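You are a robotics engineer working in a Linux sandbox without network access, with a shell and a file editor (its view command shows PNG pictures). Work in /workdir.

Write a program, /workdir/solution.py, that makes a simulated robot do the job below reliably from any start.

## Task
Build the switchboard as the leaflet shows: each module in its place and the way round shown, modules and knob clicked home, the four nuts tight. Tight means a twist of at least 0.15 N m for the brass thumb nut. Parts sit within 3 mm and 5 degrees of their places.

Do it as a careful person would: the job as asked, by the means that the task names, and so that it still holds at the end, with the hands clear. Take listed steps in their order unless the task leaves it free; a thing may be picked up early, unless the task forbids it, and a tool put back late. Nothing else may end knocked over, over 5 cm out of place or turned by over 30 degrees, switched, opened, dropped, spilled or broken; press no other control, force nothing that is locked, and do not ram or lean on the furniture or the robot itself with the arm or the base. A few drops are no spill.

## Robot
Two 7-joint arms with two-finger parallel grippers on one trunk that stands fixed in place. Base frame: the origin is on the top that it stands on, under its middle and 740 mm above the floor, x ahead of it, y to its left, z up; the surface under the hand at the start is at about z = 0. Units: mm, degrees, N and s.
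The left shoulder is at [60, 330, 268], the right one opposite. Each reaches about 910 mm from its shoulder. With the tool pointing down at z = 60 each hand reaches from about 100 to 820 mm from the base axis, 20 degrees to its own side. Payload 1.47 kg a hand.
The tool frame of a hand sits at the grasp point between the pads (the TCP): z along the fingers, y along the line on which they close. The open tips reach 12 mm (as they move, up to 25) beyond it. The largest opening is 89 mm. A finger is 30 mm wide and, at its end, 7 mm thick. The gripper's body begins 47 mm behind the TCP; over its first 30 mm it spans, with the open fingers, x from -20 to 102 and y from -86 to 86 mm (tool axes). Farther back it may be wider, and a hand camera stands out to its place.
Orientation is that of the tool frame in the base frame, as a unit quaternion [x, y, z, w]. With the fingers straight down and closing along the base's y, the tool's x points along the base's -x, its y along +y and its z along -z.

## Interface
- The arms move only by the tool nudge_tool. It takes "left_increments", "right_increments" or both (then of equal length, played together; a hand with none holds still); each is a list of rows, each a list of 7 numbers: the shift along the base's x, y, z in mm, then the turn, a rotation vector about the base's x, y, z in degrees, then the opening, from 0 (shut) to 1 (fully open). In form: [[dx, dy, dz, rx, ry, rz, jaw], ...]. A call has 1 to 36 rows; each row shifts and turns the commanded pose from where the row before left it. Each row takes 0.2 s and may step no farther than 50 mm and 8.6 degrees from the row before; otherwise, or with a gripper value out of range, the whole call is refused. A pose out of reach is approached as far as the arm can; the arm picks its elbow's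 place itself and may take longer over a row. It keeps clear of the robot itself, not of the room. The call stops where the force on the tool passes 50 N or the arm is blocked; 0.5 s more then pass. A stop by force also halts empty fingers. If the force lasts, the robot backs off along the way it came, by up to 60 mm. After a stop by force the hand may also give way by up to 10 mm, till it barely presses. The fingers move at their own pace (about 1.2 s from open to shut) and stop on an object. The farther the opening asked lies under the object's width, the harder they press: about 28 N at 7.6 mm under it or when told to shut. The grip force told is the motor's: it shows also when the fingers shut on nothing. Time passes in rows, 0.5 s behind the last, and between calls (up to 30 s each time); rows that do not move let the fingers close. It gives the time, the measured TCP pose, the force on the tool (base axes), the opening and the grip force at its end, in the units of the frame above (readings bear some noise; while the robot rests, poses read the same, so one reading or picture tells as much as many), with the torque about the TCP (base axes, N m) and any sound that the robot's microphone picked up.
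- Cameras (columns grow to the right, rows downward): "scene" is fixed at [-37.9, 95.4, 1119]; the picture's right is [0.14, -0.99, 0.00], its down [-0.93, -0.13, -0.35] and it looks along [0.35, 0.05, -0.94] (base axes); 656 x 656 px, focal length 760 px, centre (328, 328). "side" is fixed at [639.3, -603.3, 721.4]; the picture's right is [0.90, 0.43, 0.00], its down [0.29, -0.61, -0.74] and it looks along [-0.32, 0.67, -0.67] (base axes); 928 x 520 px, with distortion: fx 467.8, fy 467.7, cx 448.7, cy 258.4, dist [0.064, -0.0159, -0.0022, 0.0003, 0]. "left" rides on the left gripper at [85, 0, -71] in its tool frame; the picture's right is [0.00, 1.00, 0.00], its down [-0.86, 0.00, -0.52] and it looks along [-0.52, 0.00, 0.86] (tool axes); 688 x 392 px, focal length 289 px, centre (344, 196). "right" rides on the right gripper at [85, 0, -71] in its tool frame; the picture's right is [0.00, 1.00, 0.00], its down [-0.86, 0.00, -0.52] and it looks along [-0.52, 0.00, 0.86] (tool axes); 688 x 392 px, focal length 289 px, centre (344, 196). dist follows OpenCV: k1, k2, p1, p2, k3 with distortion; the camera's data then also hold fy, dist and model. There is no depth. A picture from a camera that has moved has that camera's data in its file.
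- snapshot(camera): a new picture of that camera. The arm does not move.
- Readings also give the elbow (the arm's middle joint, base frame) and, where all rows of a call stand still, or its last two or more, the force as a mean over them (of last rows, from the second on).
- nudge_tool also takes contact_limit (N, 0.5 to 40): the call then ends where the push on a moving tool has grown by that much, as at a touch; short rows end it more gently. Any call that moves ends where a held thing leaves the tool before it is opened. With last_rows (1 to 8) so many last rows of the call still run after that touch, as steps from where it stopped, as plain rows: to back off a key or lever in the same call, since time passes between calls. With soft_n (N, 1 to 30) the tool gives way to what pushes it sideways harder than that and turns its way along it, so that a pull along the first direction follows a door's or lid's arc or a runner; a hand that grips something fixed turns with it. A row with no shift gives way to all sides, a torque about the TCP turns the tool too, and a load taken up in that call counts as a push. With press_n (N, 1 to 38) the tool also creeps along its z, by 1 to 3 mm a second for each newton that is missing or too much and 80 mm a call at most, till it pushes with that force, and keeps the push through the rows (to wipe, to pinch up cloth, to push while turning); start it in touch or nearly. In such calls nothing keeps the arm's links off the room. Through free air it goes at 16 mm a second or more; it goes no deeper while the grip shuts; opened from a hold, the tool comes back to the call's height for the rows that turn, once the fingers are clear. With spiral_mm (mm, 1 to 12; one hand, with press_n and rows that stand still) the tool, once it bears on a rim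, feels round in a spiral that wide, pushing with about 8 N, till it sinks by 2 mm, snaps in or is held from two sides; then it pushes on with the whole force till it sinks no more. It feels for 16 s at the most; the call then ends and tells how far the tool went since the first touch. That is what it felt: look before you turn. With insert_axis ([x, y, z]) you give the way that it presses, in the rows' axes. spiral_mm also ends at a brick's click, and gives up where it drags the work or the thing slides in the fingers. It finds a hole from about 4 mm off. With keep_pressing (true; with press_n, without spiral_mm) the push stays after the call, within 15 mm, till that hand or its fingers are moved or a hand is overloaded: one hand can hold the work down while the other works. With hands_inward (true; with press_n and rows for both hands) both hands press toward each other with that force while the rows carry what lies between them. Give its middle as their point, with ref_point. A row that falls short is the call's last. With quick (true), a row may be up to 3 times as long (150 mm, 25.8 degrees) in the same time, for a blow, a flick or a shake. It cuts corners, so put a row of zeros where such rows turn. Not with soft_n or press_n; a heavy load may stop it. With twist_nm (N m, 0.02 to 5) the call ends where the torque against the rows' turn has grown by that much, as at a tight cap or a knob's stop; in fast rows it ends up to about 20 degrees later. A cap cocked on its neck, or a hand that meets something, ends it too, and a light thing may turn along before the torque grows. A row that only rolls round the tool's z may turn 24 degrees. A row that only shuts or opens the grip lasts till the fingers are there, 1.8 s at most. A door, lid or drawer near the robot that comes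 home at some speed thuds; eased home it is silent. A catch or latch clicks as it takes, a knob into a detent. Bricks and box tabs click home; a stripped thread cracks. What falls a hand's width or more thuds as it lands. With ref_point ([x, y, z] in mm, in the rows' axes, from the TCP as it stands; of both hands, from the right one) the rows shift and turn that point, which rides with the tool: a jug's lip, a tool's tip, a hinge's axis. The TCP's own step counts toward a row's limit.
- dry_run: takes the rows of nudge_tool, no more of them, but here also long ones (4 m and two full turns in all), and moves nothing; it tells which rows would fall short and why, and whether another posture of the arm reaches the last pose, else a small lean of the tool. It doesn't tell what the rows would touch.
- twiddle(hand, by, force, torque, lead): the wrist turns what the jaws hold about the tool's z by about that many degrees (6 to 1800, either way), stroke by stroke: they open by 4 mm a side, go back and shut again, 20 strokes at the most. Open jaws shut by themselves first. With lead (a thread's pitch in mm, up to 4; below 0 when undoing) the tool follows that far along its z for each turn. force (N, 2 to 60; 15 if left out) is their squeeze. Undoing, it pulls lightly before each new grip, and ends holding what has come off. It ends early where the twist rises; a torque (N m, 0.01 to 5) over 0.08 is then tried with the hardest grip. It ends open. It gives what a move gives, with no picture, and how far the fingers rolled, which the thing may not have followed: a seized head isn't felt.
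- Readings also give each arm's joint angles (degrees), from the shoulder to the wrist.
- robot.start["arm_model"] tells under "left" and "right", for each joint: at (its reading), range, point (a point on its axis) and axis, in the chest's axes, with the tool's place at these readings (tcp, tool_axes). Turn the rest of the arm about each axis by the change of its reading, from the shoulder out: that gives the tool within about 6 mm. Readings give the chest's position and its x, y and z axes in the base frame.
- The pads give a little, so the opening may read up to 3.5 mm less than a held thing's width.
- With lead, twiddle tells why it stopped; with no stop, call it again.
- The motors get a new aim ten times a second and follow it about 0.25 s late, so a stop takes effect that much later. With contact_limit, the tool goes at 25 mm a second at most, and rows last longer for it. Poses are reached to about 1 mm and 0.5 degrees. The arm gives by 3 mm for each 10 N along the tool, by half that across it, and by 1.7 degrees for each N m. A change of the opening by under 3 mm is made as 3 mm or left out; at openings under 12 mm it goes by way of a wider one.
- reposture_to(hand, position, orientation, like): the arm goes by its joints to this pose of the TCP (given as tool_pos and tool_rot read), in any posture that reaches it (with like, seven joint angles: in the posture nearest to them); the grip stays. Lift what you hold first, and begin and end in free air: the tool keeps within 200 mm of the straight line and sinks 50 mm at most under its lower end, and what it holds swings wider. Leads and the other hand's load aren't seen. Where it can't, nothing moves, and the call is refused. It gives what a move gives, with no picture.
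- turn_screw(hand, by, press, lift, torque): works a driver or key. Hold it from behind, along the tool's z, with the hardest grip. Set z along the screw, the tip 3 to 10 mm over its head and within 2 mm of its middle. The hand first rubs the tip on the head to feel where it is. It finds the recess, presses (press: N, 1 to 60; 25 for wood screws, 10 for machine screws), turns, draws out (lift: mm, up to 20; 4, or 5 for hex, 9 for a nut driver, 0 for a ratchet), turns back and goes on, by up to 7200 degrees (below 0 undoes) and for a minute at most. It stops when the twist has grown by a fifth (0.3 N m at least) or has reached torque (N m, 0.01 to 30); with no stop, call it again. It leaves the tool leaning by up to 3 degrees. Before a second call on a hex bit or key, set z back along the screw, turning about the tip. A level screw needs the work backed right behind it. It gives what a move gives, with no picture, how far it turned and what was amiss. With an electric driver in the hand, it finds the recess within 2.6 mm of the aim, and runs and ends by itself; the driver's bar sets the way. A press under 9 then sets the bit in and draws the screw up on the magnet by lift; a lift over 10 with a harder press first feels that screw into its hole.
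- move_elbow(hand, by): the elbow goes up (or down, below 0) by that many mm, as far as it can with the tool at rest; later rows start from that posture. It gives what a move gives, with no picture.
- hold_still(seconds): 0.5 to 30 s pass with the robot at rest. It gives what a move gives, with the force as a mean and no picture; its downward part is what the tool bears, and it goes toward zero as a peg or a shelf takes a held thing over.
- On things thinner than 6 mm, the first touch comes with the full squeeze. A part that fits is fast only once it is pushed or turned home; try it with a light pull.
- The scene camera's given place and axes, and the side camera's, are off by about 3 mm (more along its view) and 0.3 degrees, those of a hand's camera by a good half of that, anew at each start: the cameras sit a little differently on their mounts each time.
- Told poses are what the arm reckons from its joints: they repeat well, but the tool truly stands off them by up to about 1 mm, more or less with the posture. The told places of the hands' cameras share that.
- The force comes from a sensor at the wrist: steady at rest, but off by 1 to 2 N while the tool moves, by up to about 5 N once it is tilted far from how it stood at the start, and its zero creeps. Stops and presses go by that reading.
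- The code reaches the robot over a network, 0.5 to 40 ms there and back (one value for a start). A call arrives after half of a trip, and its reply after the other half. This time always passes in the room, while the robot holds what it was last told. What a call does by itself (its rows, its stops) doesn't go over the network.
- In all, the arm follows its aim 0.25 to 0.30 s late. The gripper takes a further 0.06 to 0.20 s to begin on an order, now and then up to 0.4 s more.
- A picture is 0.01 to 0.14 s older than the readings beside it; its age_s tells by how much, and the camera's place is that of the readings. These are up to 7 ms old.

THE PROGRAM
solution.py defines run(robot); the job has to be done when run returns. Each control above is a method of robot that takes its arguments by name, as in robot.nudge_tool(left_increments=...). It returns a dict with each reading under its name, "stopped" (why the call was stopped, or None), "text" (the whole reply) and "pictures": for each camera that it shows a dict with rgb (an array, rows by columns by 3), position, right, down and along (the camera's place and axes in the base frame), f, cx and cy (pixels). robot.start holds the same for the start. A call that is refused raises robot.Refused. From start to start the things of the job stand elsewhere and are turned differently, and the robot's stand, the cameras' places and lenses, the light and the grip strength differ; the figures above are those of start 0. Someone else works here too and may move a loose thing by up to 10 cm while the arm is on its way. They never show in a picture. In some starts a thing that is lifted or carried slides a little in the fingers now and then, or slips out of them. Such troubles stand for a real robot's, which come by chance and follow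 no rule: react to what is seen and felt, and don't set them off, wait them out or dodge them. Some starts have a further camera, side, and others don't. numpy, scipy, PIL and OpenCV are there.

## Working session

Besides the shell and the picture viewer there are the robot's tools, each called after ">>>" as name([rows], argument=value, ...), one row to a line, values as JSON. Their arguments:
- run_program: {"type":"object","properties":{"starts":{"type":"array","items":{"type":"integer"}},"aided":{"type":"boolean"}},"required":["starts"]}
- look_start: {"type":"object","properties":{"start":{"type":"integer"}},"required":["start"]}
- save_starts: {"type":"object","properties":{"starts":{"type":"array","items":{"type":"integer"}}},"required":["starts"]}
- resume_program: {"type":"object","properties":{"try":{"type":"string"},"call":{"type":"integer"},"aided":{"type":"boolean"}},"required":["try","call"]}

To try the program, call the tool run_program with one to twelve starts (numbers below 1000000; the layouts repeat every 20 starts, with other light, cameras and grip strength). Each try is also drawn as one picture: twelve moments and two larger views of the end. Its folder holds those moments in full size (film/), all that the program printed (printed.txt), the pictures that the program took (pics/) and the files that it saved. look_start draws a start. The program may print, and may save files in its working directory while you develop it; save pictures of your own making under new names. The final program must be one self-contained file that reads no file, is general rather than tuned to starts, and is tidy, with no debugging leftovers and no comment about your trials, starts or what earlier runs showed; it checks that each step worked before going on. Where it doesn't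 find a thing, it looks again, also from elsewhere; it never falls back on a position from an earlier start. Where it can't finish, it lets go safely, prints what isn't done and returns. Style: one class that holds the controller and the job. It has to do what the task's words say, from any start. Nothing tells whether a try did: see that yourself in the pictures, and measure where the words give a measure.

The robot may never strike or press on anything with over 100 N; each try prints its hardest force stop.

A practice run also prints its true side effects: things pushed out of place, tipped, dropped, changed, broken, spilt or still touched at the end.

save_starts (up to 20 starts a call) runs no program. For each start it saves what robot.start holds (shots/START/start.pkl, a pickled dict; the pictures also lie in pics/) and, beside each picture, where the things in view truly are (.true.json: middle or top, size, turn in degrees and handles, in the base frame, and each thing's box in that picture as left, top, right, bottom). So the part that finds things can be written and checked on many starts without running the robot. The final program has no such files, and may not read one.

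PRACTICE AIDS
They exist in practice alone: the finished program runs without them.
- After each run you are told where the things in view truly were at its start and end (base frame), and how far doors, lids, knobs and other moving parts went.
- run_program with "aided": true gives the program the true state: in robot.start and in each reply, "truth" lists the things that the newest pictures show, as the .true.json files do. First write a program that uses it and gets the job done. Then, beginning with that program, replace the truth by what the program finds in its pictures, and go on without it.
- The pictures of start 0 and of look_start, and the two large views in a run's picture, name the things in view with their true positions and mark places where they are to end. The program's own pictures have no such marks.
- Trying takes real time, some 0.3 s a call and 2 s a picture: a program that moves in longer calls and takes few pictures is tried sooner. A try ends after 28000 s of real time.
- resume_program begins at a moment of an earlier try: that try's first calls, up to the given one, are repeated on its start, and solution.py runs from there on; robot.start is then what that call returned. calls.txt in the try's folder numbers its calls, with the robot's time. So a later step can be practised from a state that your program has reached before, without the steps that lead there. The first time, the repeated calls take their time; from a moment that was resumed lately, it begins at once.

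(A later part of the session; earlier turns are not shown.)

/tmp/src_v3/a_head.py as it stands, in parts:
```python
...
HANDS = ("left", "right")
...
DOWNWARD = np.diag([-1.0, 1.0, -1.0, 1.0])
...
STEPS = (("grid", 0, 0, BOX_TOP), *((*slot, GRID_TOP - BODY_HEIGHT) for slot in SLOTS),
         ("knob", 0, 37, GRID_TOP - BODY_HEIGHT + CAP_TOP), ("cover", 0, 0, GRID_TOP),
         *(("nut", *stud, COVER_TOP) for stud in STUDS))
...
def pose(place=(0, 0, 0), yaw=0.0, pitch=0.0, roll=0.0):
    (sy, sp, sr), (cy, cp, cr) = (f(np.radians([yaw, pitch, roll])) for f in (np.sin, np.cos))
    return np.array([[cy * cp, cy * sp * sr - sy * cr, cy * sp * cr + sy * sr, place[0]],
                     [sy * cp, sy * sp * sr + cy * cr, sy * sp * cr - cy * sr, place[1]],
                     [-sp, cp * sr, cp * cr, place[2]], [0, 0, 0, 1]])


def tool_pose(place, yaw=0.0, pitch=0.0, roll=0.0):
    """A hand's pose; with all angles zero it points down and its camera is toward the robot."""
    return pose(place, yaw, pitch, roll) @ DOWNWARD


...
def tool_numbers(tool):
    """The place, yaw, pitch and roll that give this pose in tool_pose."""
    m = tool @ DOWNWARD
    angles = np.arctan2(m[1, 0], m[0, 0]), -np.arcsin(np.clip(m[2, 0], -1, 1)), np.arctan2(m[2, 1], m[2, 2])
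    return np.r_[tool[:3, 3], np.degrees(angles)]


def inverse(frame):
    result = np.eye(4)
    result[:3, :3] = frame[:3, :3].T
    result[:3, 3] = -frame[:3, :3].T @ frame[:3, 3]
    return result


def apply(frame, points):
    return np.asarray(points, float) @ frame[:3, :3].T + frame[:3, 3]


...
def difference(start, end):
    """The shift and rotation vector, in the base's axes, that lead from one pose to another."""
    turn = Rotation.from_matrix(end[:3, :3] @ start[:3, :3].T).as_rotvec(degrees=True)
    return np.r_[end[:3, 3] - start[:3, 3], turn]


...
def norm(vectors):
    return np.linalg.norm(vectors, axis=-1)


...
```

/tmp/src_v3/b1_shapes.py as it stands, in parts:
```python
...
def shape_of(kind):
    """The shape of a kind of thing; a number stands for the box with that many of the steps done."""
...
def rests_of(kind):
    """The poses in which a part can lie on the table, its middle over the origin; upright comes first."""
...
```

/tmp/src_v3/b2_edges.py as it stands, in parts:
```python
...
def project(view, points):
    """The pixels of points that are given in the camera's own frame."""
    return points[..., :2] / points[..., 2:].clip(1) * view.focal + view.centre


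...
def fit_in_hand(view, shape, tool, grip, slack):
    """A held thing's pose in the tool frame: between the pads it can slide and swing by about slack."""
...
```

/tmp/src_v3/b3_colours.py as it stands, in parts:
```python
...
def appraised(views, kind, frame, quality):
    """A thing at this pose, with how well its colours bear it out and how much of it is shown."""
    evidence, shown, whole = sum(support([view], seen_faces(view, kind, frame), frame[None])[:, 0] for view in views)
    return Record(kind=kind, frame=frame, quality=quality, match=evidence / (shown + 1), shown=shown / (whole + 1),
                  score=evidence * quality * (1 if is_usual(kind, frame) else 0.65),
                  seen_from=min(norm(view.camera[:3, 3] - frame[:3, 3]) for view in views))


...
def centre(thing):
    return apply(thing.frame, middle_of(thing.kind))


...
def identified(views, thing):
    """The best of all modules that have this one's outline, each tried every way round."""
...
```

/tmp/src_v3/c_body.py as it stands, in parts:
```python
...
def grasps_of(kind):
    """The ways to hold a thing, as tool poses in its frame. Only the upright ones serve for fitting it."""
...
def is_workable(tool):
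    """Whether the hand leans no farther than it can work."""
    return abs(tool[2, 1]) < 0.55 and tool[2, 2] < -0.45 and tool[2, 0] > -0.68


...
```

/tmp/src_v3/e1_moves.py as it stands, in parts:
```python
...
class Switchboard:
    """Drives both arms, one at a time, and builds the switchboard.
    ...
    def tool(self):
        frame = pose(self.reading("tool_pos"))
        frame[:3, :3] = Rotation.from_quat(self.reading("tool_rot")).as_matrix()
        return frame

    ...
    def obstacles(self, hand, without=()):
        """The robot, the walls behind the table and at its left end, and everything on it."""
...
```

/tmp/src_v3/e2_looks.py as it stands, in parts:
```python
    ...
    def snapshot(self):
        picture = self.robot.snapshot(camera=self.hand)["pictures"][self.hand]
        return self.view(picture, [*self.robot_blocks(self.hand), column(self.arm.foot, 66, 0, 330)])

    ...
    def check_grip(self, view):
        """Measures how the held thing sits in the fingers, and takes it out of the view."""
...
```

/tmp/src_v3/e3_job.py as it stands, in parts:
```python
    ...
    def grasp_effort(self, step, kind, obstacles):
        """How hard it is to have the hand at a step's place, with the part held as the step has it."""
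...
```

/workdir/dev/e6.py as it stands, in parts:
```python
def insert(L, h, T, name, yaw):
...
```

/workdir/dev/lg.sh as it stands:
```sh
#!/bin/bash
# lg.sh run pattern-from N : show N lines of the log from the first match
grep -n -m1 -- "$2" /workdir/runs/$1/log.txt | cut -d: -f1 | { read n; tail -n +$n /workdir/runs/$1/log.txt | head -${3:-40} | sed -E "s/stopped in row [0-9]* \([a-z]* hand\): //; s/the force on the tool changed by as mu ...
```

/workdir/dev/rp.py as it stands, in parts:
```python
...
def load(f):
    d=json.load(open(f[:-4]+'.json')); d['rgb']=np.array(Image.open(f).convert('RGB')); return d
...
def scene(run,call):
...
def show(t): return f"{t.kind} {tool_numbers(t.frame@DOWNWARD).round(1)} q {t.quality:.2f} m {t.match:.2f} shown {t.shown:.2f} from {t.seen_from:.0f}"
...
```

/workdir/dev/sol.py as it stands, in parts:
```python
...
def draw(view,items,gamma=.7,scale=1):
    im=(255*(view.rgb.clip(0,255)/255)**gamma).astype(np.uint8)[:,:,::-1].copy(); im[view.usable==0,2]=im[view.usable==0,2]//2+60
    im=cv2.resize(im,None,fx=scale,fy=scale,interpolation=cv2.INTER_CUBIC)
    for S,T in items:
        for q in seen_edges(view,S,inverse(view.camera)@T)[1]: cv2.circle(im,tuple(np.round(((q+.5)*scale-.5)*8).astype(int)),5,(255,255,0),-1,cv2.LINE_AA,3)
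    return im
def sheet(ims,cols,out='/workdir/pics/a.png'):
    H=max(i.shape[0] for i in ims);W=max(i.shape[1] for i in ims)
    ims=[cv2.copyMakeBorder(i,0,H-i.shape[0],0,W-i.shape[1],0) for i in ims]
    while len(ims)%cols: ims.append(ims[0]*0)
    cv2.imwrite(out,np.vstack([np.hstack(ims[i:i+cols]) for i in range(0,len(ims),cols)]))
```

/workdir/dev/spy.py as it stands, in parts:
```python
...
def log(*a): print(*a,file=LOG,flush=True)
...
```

```bash
cd /workdir; dev/lg.sh 023_start1 "STEP 1 charger after call 143" 400 130 | grep -E "STEP|SETBACK|move|(charger|fan|socket|lamp) at|gone|left the" | head -90
```

```text
STEP 1 charger after call 143 cpu 26
  move left cost 1.19 fit from 451 -202 44 164 -0 0 to 329 214 72 -141 -0 0
    socket at 451.4 -202.6 0 164.2 0 0 q 0.50 m 0.78 from 214 err -34.6 -631.6 0 yaw -61.8 tilt 0
SETBACK RuntimeError('the charger lies otherwise than it seemed')
STEP 1 charger after call 146 cpu 27
    socket at 315.1 751.2 0 133.4 0 0 q 0.80 m 0.90 from 378 err 1.1 1.2 0 yaw 0.4 tilt 0
    socket at 315.4 751.5 0 133.3 0 0 q 0.75 m 0.88 from 413 err 1.4 1.5 0 yaw 0.3 tilt 0
    socket at 487.1 428.9 0 -133.7 0 0 q 0.75 m 0.93 from 304 err 1.1 -0.1 0 yaw 0.3 tilt 0
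    gone nut 403.1 485.3 0
    socket at 487.9 428.4 0 -133.7 0 0 q 0.70 m 0.86 from 406 err 1.9 -0.6 0 yaw 0.3 tilt 0
    socket at 314.5 750.7 0 131.9 0 0 q 0.53 m 0.96 from 291 err 0.5 0.7 0 yaw -1.1 tilt 0
    fan at 501.8 21.7 0 109.5 0 0 q 0.83 m 0.89 from 434 err 1.8 0.7 -0.5 yaw -179.5 tilt 0
    lamp at 514.1 135.5 9 8 -83.7 0 q 0.82 m 0.87 from 307 err 1.3 0.3 -0.3 yaw 0 tilt 83
    fan at 502.1 20.7 0 -70.6 0 0 q 0.81 m 0.93 from 373 err 2.1 -0.3 -0.5 yaw 0.4 tilt 0
    socket at 487 428.7 0 -133.5 0 0 q 0.83 m 0.88 from 314 err 1 -0.3 0 yaw 0.5 tilt 0
    gone nut 578.3 494.5 0
    socket at 487.6 428.2 0 -133.7 0 0 q 0.75 m 0.84 from 383 err 1.6 -0.8 0 yaw 0.3 tilt 0
    socket at 313.4 750.4 0 133.7 0 0 q 0.65 m 0.85 from 422 err -0.6 0.4 0 yaw 0.7 tilt 0
    lamp at 513.4 134.3 9 7.4 -83.7 0 q 0.63 m 0.84 from 303 err 0.6 -0.8 -0.3 yaw -0.6 tilt 83
    fan at 501.4 19.7 0 -70.7 0 0 q 0.71 m 0.89 from 374 err 1.4 -1.3 -0.5 yaw 0.3 tilt 0
    socket at 485.6 430 0 -133.9 0 0 q 0.72 m 0.88 from 386 err -0.4 1 0 yaw 0.1 tilt 0
    fan at 501.6 21.6 0 109.5 0 0 q 0.84 m 0.92 from 390 err 1.6 0.6 -0.5 yaw -179.5 tilt 0
    lamp at 513.5 135.9 9 -172.5 83.7 0 q 0.78 m 0.83 from 316 err 0.7 0.8 -0.3 yaw 179.5 tilt 83
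    fan at 502.4 21.4 0 -160.8 0 0 q 0.65 m 0.94 from 287 err 2.4 0.4 -0.5 yaw -89.8 tilt 0
    charger at 451.9 -202.7 0 164.1 0 0 q 0.85 m 0.89 from 338 err 1.9 -0.7 0 yaw 0.1 tilt 0
    gone nut 444.1 -112.5 0
  move left cost 1.19 fit from 452 -203 44 164 -0 0 to 330 214 72 -141 -0 0
    socket at 451.1 -202.7 0 164.1 0 0 q 0.55 m 0.76 from 215 err -34.9 -631.7 0 yaw -61.9 tilt 0
SETBACK RuntimeError('the charger lies otherwise than it seemed')
STEP 1 charger after call 195 cpu 76
    charger at 451.5 -202.8 0 -16 0 0 q 0.91 m 0.90 from 313 err 1.5 -0.8 0 yaw -180 tilt 0
    gone nut 443 -112.9 0
  move left cost 1.19 fit from 451 -203 44 -16 -0 0 to 330 214 72 -141 -0 0
    charger at 451.1 -202.2 0 164.1 0 0 q 0.74 m 0.68 from 214 err 1.1 -0.2 0 yaw 0.1 tilt 0
STEP 2 fan after call 222 cpu 78
  move left cost 1.00 fit from 502 21 44 -161 -0 0 to 376 156 72 -141 -0 0
    lamp at 513.2 135.7 9 7.7 -83.7 0 q 0.55 m 0.85 from 218 err 0.4 0.5 -0.3 yaw -0.3 tilt 83
    fan at 501.2 20.6 0 -70.5 0 0 q 0.62 m 0.79 from 215 err 1.2 -0.4 -0.5 yaw 0.5 tilt 0
SETBACK RuntimeError('the fan lies otherwise than it seemed')
STEP 2 fan after call 225 cpu 79
  move left cost 1.00 fit from 501 21 44 -71 -0 0 to 376 156 72 -141 -0 0
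    fan at 501.5 21 0 -70.4 0 0 q 0.71 m 0.90 from 214 err 1.5 0 -0.5 yaw 0.6 tilt 0
  #232 434s repos l 456.6 77.8 135.5 -99.1 -0.2 0.1 F 0.1 0.2 0 w 13.2 g 1.8  stopped (left hand): the held thing left the tool
SETBACK RuntimeError('the fan slipped out of the fingers')
STEP 2 fan after call 232 cpu 79
    lamp at 513.2 135.2 9 7.5 -83.7 0 q 0.72 m 0.86 from 273 err 0.4 0.1 -0.3 yaw -0.5 tilt 83
    fan at 425 88.6 0 -99.3 0 0 q 0.67 m 0.53 from 293 err 0 -0.4 -0.5 yaw 0.7 tilt 0
  move left cost 2.82 put from 422 71 31 -99 60 0 to 440 25 31 -90 60 0
    socket at 486.1 429.8 0 -133.1 0 0 q 0.78 m 0.80 from 442 err 0.1 0.8 0 yaw 0.9 tilt 0
    gone fan 425 88.6 0
SETBACK RuntimeError("the fan wasn't seen where it lay")
STEP 2 fan after call 237 cpu 83
    lamp at 513.5 135.4 9 7.8 -83.7 0 q 0.81 m 0.86 from 276 err 0.8 0.2 -0.3 yaw -0.2 tilt 83
    fan at 425.3 89.2 0 -9.5 0 0 q 0.69 m 0.75 from 287 err 0.3 0.2 -0.5 yaw 90.5 tilt 0
  move left cost 2.73 put from 439 87 38 171 -23 0 to 453 43 38 180 -23 0
    lamp at 513.4 135.5 9 -172 83.7 0 q 0.56 m 0.92 from 160 err 0.7 0.3 -0.3 yaw -180 tilt 83
    fan at 425.5 88.7 0 80.1 0 0 q 0.68 m 0.88 from 194 err 0.5 -0.3 -0.5 yaw -179.9 tilt 0
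SETBACK RuntimeError('the fan lies otherwise than it seemed')
STEP 2 fan after call 243 cpu 86
  move left cost 2.95 put from 439 86 38 170 -23 0 to 440 29 38 90 -23 0
    lamp at 513.5 135.3 9 7.9 -83.7 0 q 0.53 m 0.93 from 160 err 0.8 0.1 -0.3 yaw -0.1 tilt 83
    fan at 425.4 88.6 0 80 0 0 q 0.63 m 0.87 from 193 err 0.4 -0.4 -0.5 yaw -180 tilt 0
STEP 2 fan after call 257 cpu 87
  move left cost 1.00 fit from 440 43 44 0 -0 0 to 376 156 72 -141 -0 0
    fan at 440.2 43.3 0 -179.7 0 0 q 0.68 m 0.91 from 214 err 1.2 0.3 -0.5 yaw 0.3 tilt 0
    lamp at 513.7 135.1 9 8.1 -83.7 0 q 0.77 m 0.87 from 213 err 1 -0.1 -0.3 yaw 0.1 tilt 83
STEP 3 socket after call 281 cpu 87
  move left cost 1.00 fit from 486 430 44 -133 -0 0 to 364 242 72 -141 -0 0
    socket at 486.9 428.4 0 -133.7 0 0 q 0.80 m 0.89 from 214 err 0.9 -0.6 0 yaw 0.3 tilt 0
STEP 4 socket after call 306 cpu 88
  move left cost 1.35 fit from 313 750 44 134 -0 0 to 295 185 72 -141 -0 0
    socket at 314.7 750 0 133.8 0 0 q 0.80 m 0.79 from 214 err 0.7 0 0 yaw 0.8 tilt 0
  #314 562s repos l 436 488.7 144.1 166.4 0.3 0.2 F -0.1 1 -0.7 w 8 g 1.3  stopped (left hand): the held thing left the tool
SETBACK RuntimeError('the socket slipped out of the fingers')
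STEP 4 socket after call 314 cpu 89
    gone nut 402 484.8 0
    socket at 545.3 470.2 18.2 175.5 0 78.3 q 0.73 m 0.87 from 287 err 1.4 -0.1 0 yaw -0.5 tilt 78
  move left cost 5.34 put from 547 490 49 -95 5 0 to 480 459 49 90 5 0
    socket at 545.4 469.2 18.2 175.9 0 78.3 q 0.69 m 0.59 from 214 err 1.4 -1.1 0 yaw -0.1 tilt 78
STEP 4 socket after call 333 cpu 95
  move left cost 2.97 put from 480 452 41 90 -18 0 to 440 25 31 -90 60 0
    socket at 480.6 478.5 18.2 0 0 78.3 q 0.81 m 0.80 from 195 err 0.6 -0.2 0 yaw 0 tilt 78
  #340 reposture_to REFUSED it found no way there; nothing moved
    lamp at 513.4 135.2 9 7.3 -83.7 0 q 0.74 m 0.85 from 259 err 0.6 0.2 -0.3 yaw -0.7 tilt 83
```

```bash
cd /workdir; cat > dev/grips.py <<'E'
import sys,re,glob,numpy as np
from sol import *
out={}
for f in sorted(glob.glob(f'/workdir/runs/{sys.argv[1]}_start*/log.txt')):
    txt=open(f).read(); run=f.split('/')[-2]
    for blk in txt.split('\nSTEP ')[1:]:
        n,kind=blk.split()[:2]; L=blk.split('\n')
        if ' fit from' not in blk or kind=='nut': continue
        for i,l in enumerate(L):
            if l.startswith('    grip') and 'err' in l:
                g=np.array([float(x) for x in l.split()[1:7]]); e=np.array([float(x) for x in l.split('err')[1].split()[:3]]); tilt=l.split()[-1]
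                p=[float(x) for x in [m for m in L[:i] if ' F ' in m][-1].split(' F ')[0].split()[-6:]]; Rt=tool_pose(p[:3],*p[3:])[:3,:3]
                b=[m for m in L[:i] if re.match(r'    \d+ at',m)]
                be=np.array([float(x) for x in b[-1].split('err')[1].split()[:3]])*[1,1,0] if b else np.zeros(3)
                et=Rt.T@e; rel=Rt.T@(e-be); call=[m for m in L[:i] if 'snapshot' in m][-1].split()[0][1:]
                out.setdefault(kind,[]).append((run,call,g,et,rel,tilt)); break
for k,v in out.items():
    rel=np.array([x[4] for x in v]); nom=np.array([x[4]-x[2][:3] for x in v])
    print(k,len(v),'fit rel err med/mad',np.median(rel,0),np.median(abs(rel-np.median(rel,0)),0)*1.5,' nominal',np.median(nom,0),np.median(abs(nom-np.median(nom,0)),0)*1.5)
    for (run,call,g,et,r,tilt),m in zip(v,nom):
        if abs(r).max()>2.2 or abs(m).max()>2.2: print('    ',run,call,'fit',g[[0,1,2,4]],'relerr',r.round(1),'nominal err',m.round(1),'tilt',tilt)
E
cd dev; python3 grips.py 023
```

```text
grid 23 fit rel err med/mad [ 0.72  0.28 -0.  ] [0.6  0.89 0.7 ]  nominal [ 0.21 -0.1  -0.55] [2.51 0.33 0.68]
     023_start0 89 fit [ 1.1 -0.   4.8  0.1] relerr [-1.9 -0.1 -0.2] nominal err [-3.  -0.1 -5. ] tilt 0
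     023_start11 70 fit [-2.9 -0.7  0.7 -0.3] relerr [ 1.6 -0.9 -0.1] nominal err [ 4.5 -0.2 -0.8] tilt 0
     023_start11 84 fit [-2.9 -0.6  0.4 -0.2] relerr [ 1.2 -1.  -0.5] nominal err [ 4.1 -0.4 -0.9] tilt 0
     023_start11 98 fit [-3.  -0.6  1.  -0.1] relerr [ 1.3 -0.5 -0.5] nominal err [ 4.3  0.1 -1.5] tilt 1
     023_start11 112 fit [-2.8 -0.6  0.9 -0.6] relerr [ 1.1 -0.6 -0.5] nominal err [ 3.9  0.  -1.4] tilt 0
     023_start11 126 fit [-3.1 -0.7  1.1 -0.4] relerr [ 0.7 -1.2  0.2] nominal err [ 3.8 -0.5 -0.9] tilt 0
     023_start11 140 fit [-3.1 -0.4  0.3 -0.6] relerr [ 3.9 -0.4 -0.7] nominal err [ 7. -0. -1.] tilt 0
     023_start3 54 fit [-2.5 -0.4  0.   0.1] relerr [-0.2 -0.6  0.4] nominal err [ 2.3 -0.2  0.4] tilt 0
     023_start4 154 fit [ 2.7  0.4 -0.4 -0. ] relerr [0.2 0.6 0.5] nominal err [-2.5  0.2  0.9] tilt 0
charger 8 fit rel err med/mad [-0.5   0.27  0.1 ] [0.73 0.75 0.83]  nominal [ 0.2   0.39 -0.15] [0.75 1.89 0.23]
     023_start4 182 fit [1.2 0.6 0.8 0.4] relerr [-1.2  0.7  1.3] nominal err [-2.4  0.1  0.5] tilt 0
     023_start9 68 fit [ 0.7 -1.   0.7 -0.6] relerr [-1.6  0.8  0.8] nominal err [-2.3  1.8  0.1] tilt 0
fan 8 fit rel err med/mad [-0.65  0.32  0.75] [1.41 0.45 0.97]  nominal [-1.29 -0.24  0.2 ] [2.09 1.23 0.89]
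     023_start1 265 fit [0.9 0.8 2.9 0.7] relerr [0.3 0.3 0.1] nominal err [-0.6 -0.5 -2.8] tilt 0
     023_start11 185 fit [ 3.2 -0.8  0.6 -0.1] relerr [0.6 0.5 0.1] nominal err [-2.6  1.3 -0.5] tilt 0
     023_start13 130 fit [1.7 0.1 0.4 1. ] relerr [-0.6  0.1  0.4] nominal err [-2.3 -0.  -0. ] tilt 0
     023_start4 211 fit [1.5 0.6 0.9 0.5] relerr [-2.  -0.7  1.8] nominal err [-3.5 -1.3  0.9] tilt 0
socket 16 fit rel err med/mad [-0.22  0.29 -0.6 ] [0.79 0.62 0.45]  nominal [-0.32  0.04 -0.05] [1.27 1.59 0.45]
     023_start3 134 fit [-0.6 -0.3  4.3 -1.3] relerr [-1.2  1.  -0.6] nominal err [-0.6  1.3 -4.9] tilt 2
lamp 8 fit rel err med/mad [-0.89 -0.28  0.65] [0.73 0.73 0.6 ]  nominal [-1.1  -0.01 -0.3 ] [1.44 1.09 0.45]
     023_start1 424 fit [0.  0.7 4.5 0.2] relerr [-1.6 -0.4  0.9] nominal err [-1.6 -1.1 -3.6] tilt 0
     023_start11 283 fit [ 4.3 -0.3  0.8  3.1] relerr [-0.7 -0.6  0.8] nominal err [-5.  -0.3 -0. ] tilt 0
     023_start3 206 fit [-3.9 -0.3  1.8  0.5] relerr [-1.3  0.3  1.3] nominal err [ 2.6  0.6 -0.5] tilt 0
     023_start9 192 fit [ 1.  -0.4  0.7  0.2] relerr [-1.5 -0.2  0.9] nominal err [-2.5  0.2  0.2] tilt 0
breaker 8 fit rel err med/mad [-0.14  0.43 -0.35] [0.88 0.24 0.6 ]  nominal [ 0.21  0.56 -0.55] [0.91 0.88 0.23]
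rocker 66 fit rel err med/mad [-0.84  0.36 -0.05] [0.79 0.68 0.67]  nominal [ 0.4   0.14 -0.2 ] [1.35 1.1  0.6 ]
     023_start0 459 fit [-1.3  0.2 -8.1 -6.6] relerr [  0.6  -1.3 -12.5] nominal err [ 1.9 -1.5 -4.4] tilt 1
     023_start11 384 fit [-3.4 -0.9  0.8  0.2] relerr [ 0.9  0.2 -0.1] nominal err [ 4.3  1.1 -0.9] tilt 0
     023_start11 488 fit [-5.8 -0.1 -0.9 -3.9] relerr [-9.1 -0.9 -1.1] nominal err [-3.3 -0.8 -0.2] tilt 0
     023_start11 514 fit [-7.5  0.4  0.5  1. ] relerr [-0.7 -0.7  0.4] nominal err [ 6.8 -1.1 -0.1] tilt 0
     023_start11 707 fit [-1.2 -0.6 -0.2 -0.2] relerr [ 1.  -1.4 -1.3] nominal err [ 2.2 -0.8 -1.1] tilt 0
     023_start13 392 fit [ 1.4 -0.2  1.2  0.4] relerr [-1.4 -0.3  0.6] nominal err [-2.8 -0.1 -0.6] tilt 0
     023_start13 446 fit [ 0.4 -0.1  0.1  0.1] relerr [-2.1 -0.5  0.4] nominal err [-2.5 -0.4  0.3] tilt 0
     023_start13 501 fit [ 1.2 -0.1  0.8  0.1] relerr [-1.4 -0.3  1. ] nominal err [-2.6 -0.2  0.2] tilt 0
     023_start13 553 fit [-1.2 -0.4 -0.4 -0.2] relerr [ 1.6 -0.2 -0.3] nominal err [2.8 0.2 0.1] tilt 0
     023_start7 330 fit [-0.   1.1  0.5  0.1] relerr [ 0.5 -1.2 -0. ] nominal err [ 0.5 -2.3 -0.5] tilt 0
     023_start7 380 fit [-1.2  0.8 -0.2 -0.1] relerr [ 1.2 -0.6  0.1] nominal err [ 2.4 -1.4  0.3] tilt 0
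     023_start7 442 fit [-1.   0.5 -0.2  0.1] relerr [ 1.4 -0.9 -0. ] nominal err [ 2.4 -1.4  0.2] tilt 0
     023_start7 589 fit [-3.6  0.4  0.8 -0.1] relerr [-3.   0.7  1.5] nominal err [0.6 0.3 0.7] tilt 0
     023_start7 645 fit [-3.4  0.3  1.5 -0.5] relerr [-2.5  0.   0.7] nominal err [ 0.9 -0.3 -0.8] tilt 0
     023_start7 659 fit [-4.2  0.5  0.9 -0.3] relerr [-2.6  1.3  1.1] nominal err [1.6 0.8 0.2] tilt 1
     023_start7 687 fit [-3.   0.2  1.7 -0. ] relerr [-2.5  0.6  1.7] nominal err [0.5 0.4 0. ] tilt 1
     023_start9 396 fit [ 1.3 -1.4  0.8  0.3] relerr [-1.7  0.7  0.5] nominal err [-3.   2.1 -0.3] tilt 0
knob 7 fit rel err med/mad [-0.53  0.19  0.2 ] [0.46 1.23 0.75]  nominal [-0.63  0.24  0.1 ] [0.39 2.66 0.59]
     023_start0 749 fit [-0.4 -1.2 -0.3 -0. ] relerr [0.5 1.7 0.2] nominal err [0.9 2.9 0.5] tilt 0
cover 6 fit rel err med/mad [ 0.01  0.13 -0.55] [1.37 0.62 0.37]  nominal [-0.12 -0.55 -0.35] [1.03 0.43 0.45]
```

```bash
cd /workdir; grep mount runs/023_start*/log.txt | cut -c10-; cat > dev/hov.py <<'E'
import sys,re,glob,numpy as np
from sol import *
for f in sorted(glob.glob(f'/workdir/runs/{sys.argv[1]}_start*/log.txt')):
    L=open(f).read().split('\n'); run=f.split('/')[-2]; out={}
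    for i,l in enumerate(L):
        if ' F ' in l: hand=l.split()[3]; p=[float(x) for x in l.split(' F ')[0].split()[-6:]]
        m=re.match(r'    (\w+) at .* from (\d+) err (\S+) (\S+)',l)
        if m and int(m[2])<250 and abs(p[4])<3:
            e=tool_pose(p[:3],*p[3:])[:3,:3].T@[float(m[3]),float(m[4]),0]
            if norm(e)<15: out.setdefault((hand,'board' if m[1].isdigit() else 'part'),[]).append(e[:2])
    print(run,' | '.join(f"{k[0]} {k[1]} {len(v)} {np.mean(v,0).round(1)} {np.std(v,0).round(1)}" for k,v in sorted(out.items())))
E
cd dev; python3 hov.py 023; cd ..;  dev/lg.sh 023_start11 '#38[0-9] ' 1; dev/lg.sh 023_start11 'STEP 9 rocker after call 50' 16;  dev/lg.sh 023_start11 '#64 ' 10
```

```text
start0/log.txt:mount left 0.59 -0.00 -4.95 -0.07 0.04 0.03
start0/log.txt:mount right -0.17 -0.41 -0.67 0.13 -0.00 0.00
start1/log.txt:mount left -0.40 -0.21 -0.99 0.08 0.09 0.05
start1/log.txt:mount right 0.09 0.57 -2.48 0.15 -0.18 -0.10
start11/log.txt:mount left 0.12 -0.81 -2.18 -0.24 0.20 0.06
start11/log.txt:mount right 1.17 -0.09 -1.01 0.08 0.13 0.09
start13/log.txt:mount left 0.83 0.94 -3.22 0.04 -0.02 -0.03
start13/log.txt:mount right 0.50 0.23 -0.29 0.06 0.05 0.02
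start3/log.txt:mount left 1.19 0.09 -1.77 -0.11 -0.13 -0.10
start3/log.txt:mount right -0.71 1.40 -0.13 0.10 -0.01 0.01
start4/log.txt:mount left 0.19 -1.36 3.35 0.06 0.01 0.03
start4/log.txt:mount right 0.47 1.10 0.67 -0.00 0.07 0.02
start7/log.txt:mount left -1.46 -0.46 -2.08 -0.09 0.17 0.13
start7/log.txt:mount right -0.07 -1.45 -0.75 -0.08 -0.12 -0.08
start9/log.txt:mount left -0.17 0.33 -3.41 0.11 0.01 -0.02
start9/log.txt:mount right 1.28 -0.51 -0.47 0.03 -0.06 -0.04
023_start0 l board 10 [-0.2 -0.2] [1.8 0.8] | l part 14 [-0.6 -0.8] [1.1 0.7] | r board 7 [0.1 0.7] [0.8 1.3] | r part 9 [-0.  -0.3] [0.4 0.4]
023_start1 l board 17 [0.7 0.7] [0.6 0.6] | l part 34 [ 0. -0.] [0.8 0.8]
023_start11 l board 13 [ 0.9 -1.1] [1.6 0.8] | l part 19 [ 1.7 -0.2] [1.3 0.9] | r board 4 [0.5 0.4] [1.8 0.2] | r part 4 [ 0.8 -0.2] [3.1 0.4]
023_start13 l board 9 [-1.  -0.2] [1.4 0.8] | l part 22 [-0.4  0.2] [1.2 0.8] | r board 5 [1.8 1.3] [0.4 0.2] | r part 9 [ 0.4 -0.6] [1.2 1. ]
023_start3 l board 4 [ 0.3 -1.4] [0.3 0.4] | l part 6 [-0.2 -0.6] [0.9 0.5] | r board 8 [-0.4 -1.3] [0.2 0.4] | r part 18 [-0.1 -0.1] [1.  0.8]
023_start4 l board 5 [0.4 0.8] [0.4 0.9] | l part 8 [ 0.2 -0.5] [0.7 1.3] | r board 12 [0.7 0.5] [1.5 0.6] | r part 22 [-1.1 -0.2] [1.5 1.2]
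023_start7 l board 7 [-1.7  1.2] [0.7 0.4] | l part 18 [-0.8  1. ] [0.8 0.9] | r board 1 [-1.1 -0.3] [0. 0.] | r part 21 [0.1 0.8] [0.6 0.6]
023_start9 l board 7 [ 0.2 -0.3] [0.6 1. ] | l part 12 [-0.2 -0.1] [0.7 1. ] | r board 6 [ 1.3 -1.5] [0.4 0.2] | r part 8 [-0.5  0.6] [1.5 0.9]
  #380 524s l 480.7 96.3 44.7 -90.2 0.1 -0.1 F -0.3 0.2 0.2 w 58 g 0 cl6
STEP 9 rocker after call 506 cpu 48
  move right cost 1.50 fit from 481 95 44 -90 -0 0 to 304 273 72 78 -0 0
  #507 707s repos r 481.6 95.1 124.3 -89.8 -0.1 -0.1 F 0.3 0.2 0.1 w 58 g 0
  #508 snapshot
    rocker at 481.5 94.7 0 -89.4 0 0 q 0.36 m 0.56 from 214 err 0.5 5.7 0 yaw 0.6 tilt 0
  #509 708s r 481.7 94.6 84.4 -89.4 0 0 F 0.3 0.3 0.1 w 58 g 0.1
  #510 710s r 481.8 94.4 45.1 -89.4 0 0 F 0.3 0.1 0 w 58 g 0.1 cl6
  #511 712s r 481.8 94.4 44.9 -89.4 0 0 F 0.4 -0.1 0 w 44.8 g 27.4
  #512 713s r 481.1 94.6 124.8 -89.4 0 0 F 0.1 -0.1 -0.4 w 44.8 g 27.6
  #513 718s repos r 304.4 272.3 124.6 78.5 0.2 0 F 0.3 0.1 -0.3 w 44.8 g 27.5
  #514 snapshot
    9 at 327.7 210.4 0 78.2 0 0 q 0.63 m 0.86 from 202 err -0.3 1.4 -0.8 yaw -179.8 tilt 0
    grip -7.5 0.4 0.5 0 1 0 part z -7.5 0.4 45 err 0.5 1.9 -0.4 yaw -0.5 tilt 0
  #515 720s r 301.8 265.1 125.2 77.9 -0.9 0 F 0.3 0 -0.2 w 44.8 g 27.7
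  #516 snapshot
    9 at 327.7 210.3 0 78.2 0 0 q 0.68 m 0.87 from 203 err -0.3 1.3 -0.8 yaw -179.8 tilt 0
  #64 snapshot
    grid at 262.9 505.1 14 -83.5 0 0 q 0.65 m 0.90 from 185 err -0.1 3.1 0 yaw 0.5 tilt 0
  #65 108s l 261.8 508.6 74.5 -83.6 -12.1 -0.3 F 0.6 0.1 -0.7 w 50.7 g 0.1
  #66 110s l 262.6 508.6 34.1 -83.6 -12.1 -0.1 F 0.8 0.1 -0.6 w 50.7 g 0 cl6
  #67 112s l 262.4 508.9 34.7 -83.6 -11.9 -0.1 F 0.4 0.4 -0.3 w 34.8 g 27.7
  #68 113s l 261.6 508.7 114.8 -83.5 -12 -0.2 F 0.5 0.5 -3.1 w 34.8 g 27.5
  #69 116s repos l 328.5 204.9 110.7 78.4 -11.8 -0.1 F -0.5 0 -1.5 w 34.8 g 27.9
  #70 snapshot
    grip -2.9 -0.7 0.7 -0.1 -0.3 0 part z -2.3 -0.7 21.9 err 0.6 -1.7 -0.2 yaw 0.4 tilt 0
SETBACK RuntimeError("the board wasn't seen where it stood")
```

```bash
cd /workdir/dev; cat > t19.py <<'E'
from rp import *
ims=[]
for a in sys.argv[1:]:
    run,call=a.split(':'); s,pic=scene('023_start'+run,int(call)); v=s.snapshot()
    if s.held:
        S=shape_of(s.held.kind); T=s.tool()
        for sl in (0.4,3,7,14):
            g,q=fit_in_hand(v,S,T,s.held.grip,sl); print(a,sl,difference(s.held.grip,g).round(1),round(q,2),round(appraised([v],s.held.kind,T@g,q).match,2))
        s.check_grip(v); it=[(S,T@s.held.grip)]; c=(344,250)
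    else:
        p=min(s.loose,key=lambda t:norm(centre(t)[:2]-s.tool()[:2,3])); p=identified([v],p); print(show(p)); it=[(shape_of(p.kind),p.frame)]; c=project(v,apply(inverse(v.camera),centre(p))).astype(int)
    for i in ([],it): ims.append(draw(v,i,scale=3,gamma=1)[(c[1]-50)*3:(c[1]+50)*3,(c[0]-70)*3:(c[0]+70)*3])
sheet(ims,4)
E
python3 t19.py 0:459 11:488 11:508 7:589 11:514 13:392
```

```text
0:459 0.4 [-0.1  0.3  0.   0.2  0.  -0. ] 0.09 0.41
0:459 3 [-4.7 -0.3 -3.2 -0.1 -5.3  0. ] 0.43 0.28
0:459 7 [-1.3  0.2 -8.   0.1 -6.6 -0. ] 0.47 0.3
0:459 14 [-1.3  0.2 -8.1  0.1 -6.6 -0. ] 0.47 0.3
11:488 0.4 [ 0.  -0.2 -0.1  0.1  0.1 -0.1] 0.09 0.41
11:488 3 [-5.7 -0.  -1.  -0.1 -3.9  0.2] 0.5 0.31
11:488 7 [-2.6  0.5 -5.4 -0.  -5.1  0.2] 0.5 0.29
11:488 14 [-5.8 -0.1 -0.8 -0.1 -3.9  0.2] 0.5 0.31
rocker [481.5  94.7   0.  -89.4  -0.    0. ] q 0.36 m 0.56 shown 1.00 from 214
7:589 0.4 [ 0.3  0.6  0.4 -0.1 -0.1  0. ] 0.16 0.33
7:589 3 [-3.5  0.4  0.8  0.1 -0.1  0.2] 0.81 0.53
7:589 7 [-3.5  0.4  0.8  0.1 -0.1  0.2] 0.81 0.53
7:589 14 [-3.6  0.4  0.8  0.1 -0.1  0.2] 0.81 0.53
11:514 0.4 [ 0.8  0.6  0.3 -0.2  0.6  0.2] 0.3 0.36
11:514 3 [ 2.4  0.2 -2.  -0.1  0.1  0.3] 0.34 0.34
11:514 7 [-7.5  0.4  0.5  0.   0.9  0. ] 0.72 0.48
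11:514 14 [-7.5  0.4  0.5  0.   0.9  0. ] 0.72 0.48
13:392 0.4 [ 0.3 -0.1  0.   0.1  0.2 -0. ] 0.19 0.44
13:392 3 [ 1.4 -0.2  1.2 -0.1  0.4 -0.2] 0.57 0.46
13:392 7 [ 1.4 -0.2  1.2 -0.1  0.4 -0.2] 0.57 0.46
13:392 14 [-12.4  -0.9   5.7  -0.   -2.9  -0.1] 0.45 0.34
```

View /workdir/pics/a.png

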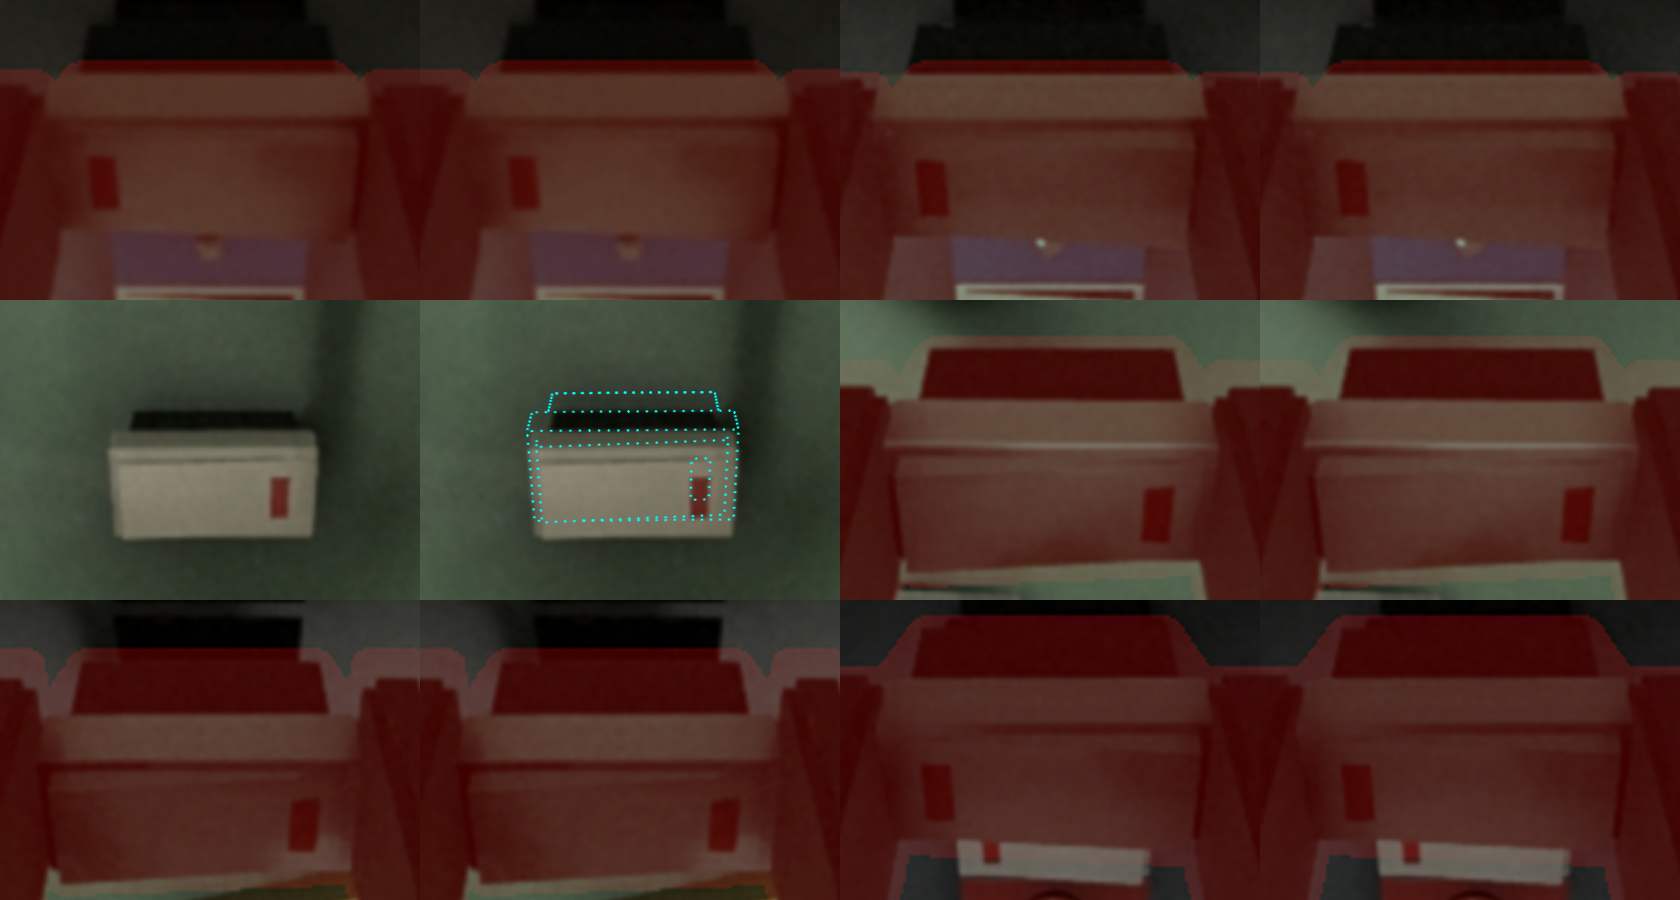

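```bash
cd /workdir; grep -n "STEP 1[5-7]\|SETBACK" runs/023_start1/log.txt | sed -n '14,26p' | cut -c1-100; dev/lg.sh 023_start1 "STEP 16 nut after call 957" 2000 130 | grep -E "STEP|SETBACK|move|nut at|gone" | awk '{k=$1 $2 int($3/10) int($4/10); if($1=="nut"&&s[k]++>0) next; print}' | head -36; for s in 0 1 3 4 7 9 11 13; do awk -v s=$s '/^STEP/{st=$3} /spiral/{print s, st, prev; print "      ", $1,$5,$6,$7,$8} / F /{prev=$1" "$5" "$6" "$7" "$8}' runs/023_start$s/log.txt; done | paste - -
```

```text
1244:STEP 15 nut after call 849 cpu 123
1306:STEP 16 nut after call 906 cpu 125
1321:SETBACK RuntimeError("the board wasn't seen where it stood")
1328:STEP 16 nut after call 922 cpu 126
1341:SETBACK RuntimeError("the board wasn't seen where it stood")
1348:STEP 16 nut after call 936 cpu 127
1361:SETBACK RuntimeError("the board wasn't seen where it stood")
1368:STEP 16 nut after call 950 cpu 128
1379:SETBACK RuntimeError('the nut slipped out of the fingers')
1380:STEP 16 nut after call 957 cpu 128
1547:STEP 16 nut after call 1083 cpu 193
1622:SETBACK RuntimeError("the nut wasn't seen where it lay")
1623:STEP 16 nut after call 1139 cpu 223
STEP 16 nut after call 957 cpu 128
    nut at 378.6 -55.1 22 -5.6 0 180 q 0.83 m 0.66 from 345 no truth
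    gone nut 378.8 -55.4 22
    nut at 582.2 498.2 0 -138.6 0 0 q 0.81 m 0.88 from 334 no truth
    gone nut 582.2 498.2 0
  move left cost 3.00 put from 584 518 28 86 60 0 to 520 543 28 90 60 0
STEP 16 nut after call 1083 cpu 193
    gone nut 520 522.6 0
    nut at 519.6 522.5 0 157 0 0 q 0.67 m 0.94 from 300 no truth
    nut at 520.3 521.6 0 158.1 0 0 q 0.73 m 0.85 from 325 no truth
  move left cost 3.04 put from 314 96 100 39 -26 18 to 480 62 28 -90 60 0
SETBACK RuntimeError("the nut wasn't seen where it lay")
STEP 16 nut after call 1139 cpu 223
    gone nut 378.3 -55.3 22
  move left cost 1.73 fit from 521 523 36 156 -0 0 to 225 169 87 -81 -0 0
STEP 17 nut after call 1222 cpu 252
SETBACK RuntimeError('there is no way to take the nut to its place')
STEP 17 nut after call 1222 cpu 270
SETBACK RuntimeError('there is no way to take the nut to its place')
STEP 17 nut after call 1222 cpu 287
SETBACK RuntimeError('there is no way to take the nut to its place')
STEP 17 nut after call 1222 cpu 303
SETBACK RuntimeError('there is no way to take the nut to its place')
STEP 17 nut after call 1222 cpu 321
SETBACK RuntimeError('there is no way to take the nut to its place')
STEP 17 nut after call 1222 cpu 339
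SETBACK RuntimeError('there is no way to take the nut to its place')
STEP 17 nut after call 1222 cpu 357
SETBACK RuntimeError('there is no way to take the nut to its place')
STEP 17 nut after call 1222 cpu 374
SETBACK RuntimeError('there is no way to take the nut to its place')
STEP 17 nut after call 1222 cpu 391
SETBACK RuntimeError('there is no way to take the nut to its place')
STEP 17 nut after call 1222 cpu 406
SETBACK RuntimeError('there is no way to take the nut to its place')
STEP 17 nut after call 1222 cpu 422
0 rocker #476 296.7 286.6 88.1 -113.1	       #477 296.8 282.7 88.1 -113.3
1 nut #1186 224.6 169.8 101.7 -81.1	       #1187 222.0 169.3 91.8 -80.9
4 nut #905 203.9 43.9 100.7 -143.6	       #906 202.9 40.4 90.5 -144.8
4 nut #959 359.2 -166.1 100.9 -174.3	       #960 357.8 -165.8 91.7 -174.3
9 cover #643 242.0 -23.7 87.6 -105.7	       #644 233.8 -24.9 84.8 -103.5
9 cover #650 248.7 6.1 85.7 -102.5	       #651 250.8 8.2 75.6 -102.6
9 cover #655 250.8 5.1 79.6 -102.5	       #656 249.6 4.7 75.5 -102.6
9 cover #660 251.2 5.8 79.7 -102.8	       #661 248.0 7.7 75.4 -102.8
9 nut #676 338.4 94.0 102.3 -103.6	       #677 334.3 97.5 92.0 -103.9
11 grid #147 329.5 205.6 87.9 77.9	       #148 327.1 204.5 61.3 78.0
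11 rocker #498 304.6 275.9 90.6 -101.5	       #499 302.5 273.7 88.5 -101.1
11 nut #961 372.4 86.7 100.9 138.1	       #962 372.3 85.7 92.2 138.2
```

View /workdir/runs/023_start1/film.png

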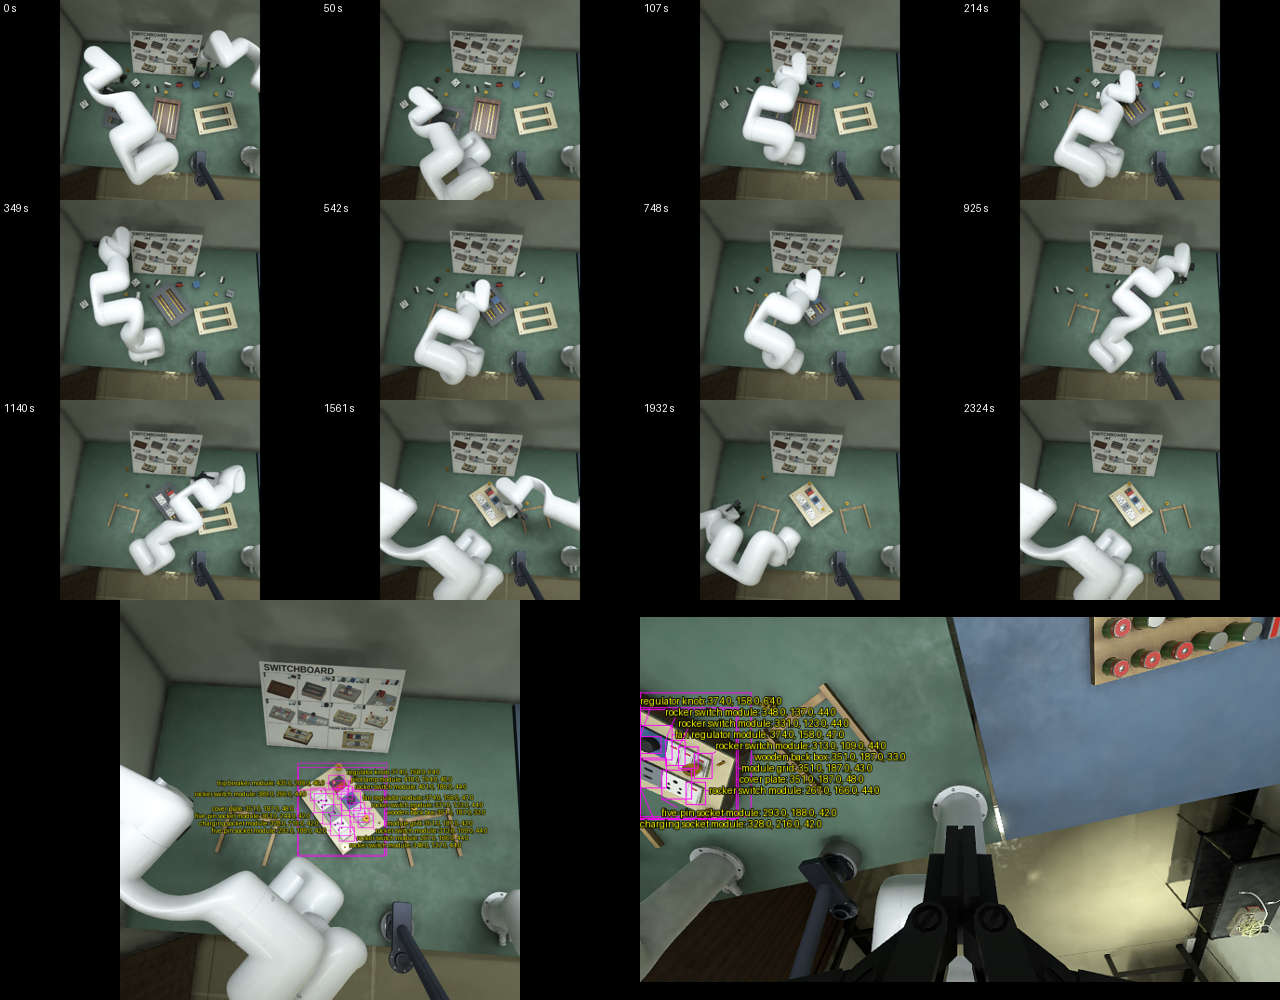

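```bash
cd /workdir; for s in 1 4 9 11; do awk -v s=$s '/^STEP/{st=$3; g=""} /^    grip/{g=$2" "$3" "$4" p"$6} /twidd/&&g!=""{print s, "grip", g, "aim", aim, "at", prev, sp; g=""; sp=""} /spiral/&&st=="nut"{sp="SPIRAL"} /contact_limit.: 3.5/{aim=prev} / F /{prev=$5" "$6" "$7" "$8}' runs/023_start$s/log.txt; done; cd dev; cat > /tmp/t.py <<'E'
import sys; sys.path.insert(0,'/workdir/dev')
from rp import *
s=Switchboard.__new__(Switchboard); vars(s).update(pickle.load(open('/workdir/runs/023_start1/state_1222.pkl','rb'))); s.arm=s.arms[s.hand]
for t in s.loose: print(t.kind,tool_numbers(t.frame@DOWNWARD))
for t in s.loose:
    n=0
    for h in HANDS:
        ob=s.obstacles(h,[t])
        for g in grasps_of('nut'):
            if is_workable(t.frame@g.tool):
                e=s.grasp_effort(Record(stage='pick',hand=h,grasp=g,frame=t.frame),'nut',ob)
                n+=e<np.inf
    print('picks',n)
for r in rests_of('nut'): print(tool_numbers(r@DOWNWARD), sorted({(round(np.degrees(np.arccos(-g.tool[2,2])))) for g in grasps_of('nut') if is_workable(r@g.tool)}))
for r in rests_of('knob'): print(tool_numbers(r@DOWNWARD), sorted({(round(np.degrees(np.arccos(-g.tool[2,2])))) for g in grasps_of('knob') if is_workable(r@g.tool)}))
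for st in STEPS[-4:]:
  for h in HANDS:
    print(st,h,min(s.grasp_effort(Record(stage='fit',hand=h,grasp=g,frame=s.board.frame@pose(st[1:])),'nut',s.obstacles(h,[s.board])) for g in grasps_of('nut') if g.fits))
E
python3 /tmp/t.py
```

```text
1 grip 0.5 0.9 0.4 p-0.1 aim 480.6 202.1 116.7 -141.0 at 479.8 201.1 91.9 -141.0 
1 grip -0.6 1.4 -0.3 p-0.1 aim 225.3 169.2 116.0 -81.1 at 222.0 169.3 91.8 -80.9 SPIRAL
4 grip -0.2 0.9 -0.1 p0.1 aim 228.7 -175.6 116.0 96.3 at 227.4 -175.8 91.8 96.3 
4 grip -0.5 1.1 -0.5 p0.2 aim 336.8 58.3 115.9 126.4 at 336.7 58.9 91.3 126.4 
4 grip -4.6 0.3 1.4 p-0.2 aim 204.8 44.2 117.5 -143.6 at 202.9 40.4 90.5 -144.8 SPIRAL
4 grip 0.2 0.7 0.4 p-0.1 aim 358.1 -166.5 116.6 -174.2 at 357.8 -165.8 91.7 -174.3 SPIRAL
9 grip -0.1 -0.8 0.1 p-0.1 aim 338.3 94.6 115.8 -103.6 at 334.3 97.5 92.0 -103.9 SPIRAL
9 grip 0.4 1.3 0.6 p-0.1 aim 150.5 -86.7 116.5 16.7 at 150.4 -86.5 91.8 16.8 
11 grip 0.0 -1.8 0.2 p0.0 aim 241.4 114.0 116.1 138.4 at 240.0 113.5 92.2 138.4 
11 grip 0.0 -2.0 0.1 p-0.1 aim 418.5 300.9 116.1 138.5 at 418.2 301.0 91.3 138.2 
11 grip -0.6 -1.9 -0.4 p0.0 aim 287.6 329.5 115.4 168.5 at 287.4 329.5 91.6 168.5 
11 grip 0.6 -1.9 0.6 p-0.1 aim 372.5 86.5 116.4 138.2 at 372.3 85.7 92.2 138.2 SPIRAL
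nut [379.02 -55.63  22.    21.04   0.   180.  ]
nut [311.63 103.21  82.09  97.87 -59.   125.56]
picks 49
picks 50
[ 0.  0.  0.  0. -0.  0.] [0, 60]
[ 12.75   2.54  10.94 -78.75 -78.75  90.  ] [60, 71, 90, 130]
[ -0.   0.  22. 180.   0. 180.] [130, 180]
[ 0.  0.  0.  0. -0.  0.] [0, 60]
[  7.85   1.56  12.93 -78.75 -78.75  90.  ] [60, 90, 130]
[ -0.   0.  16. 180.   0. 180.] [130, 180]
('nut', -110, 68, 51.0) left -6.6665561959666775e-12
('nut', -110, 68, 51.0) right -6.6665561959666775e-12
('nut', 110, -68, 51.0) left 0.7227738009046075
('nut', 110, -68, 51.0) right -6.6665561959666775e-12
('nut', 110, 68, 51.0) left 1.0767367155701777
('nut', 110, 68, 51.0) right 1.0761848680694344
('nut', -110, -68, 51.0) left -6.6665561959666775e-12
('nut', -110, -68, 51.0) right inf
```

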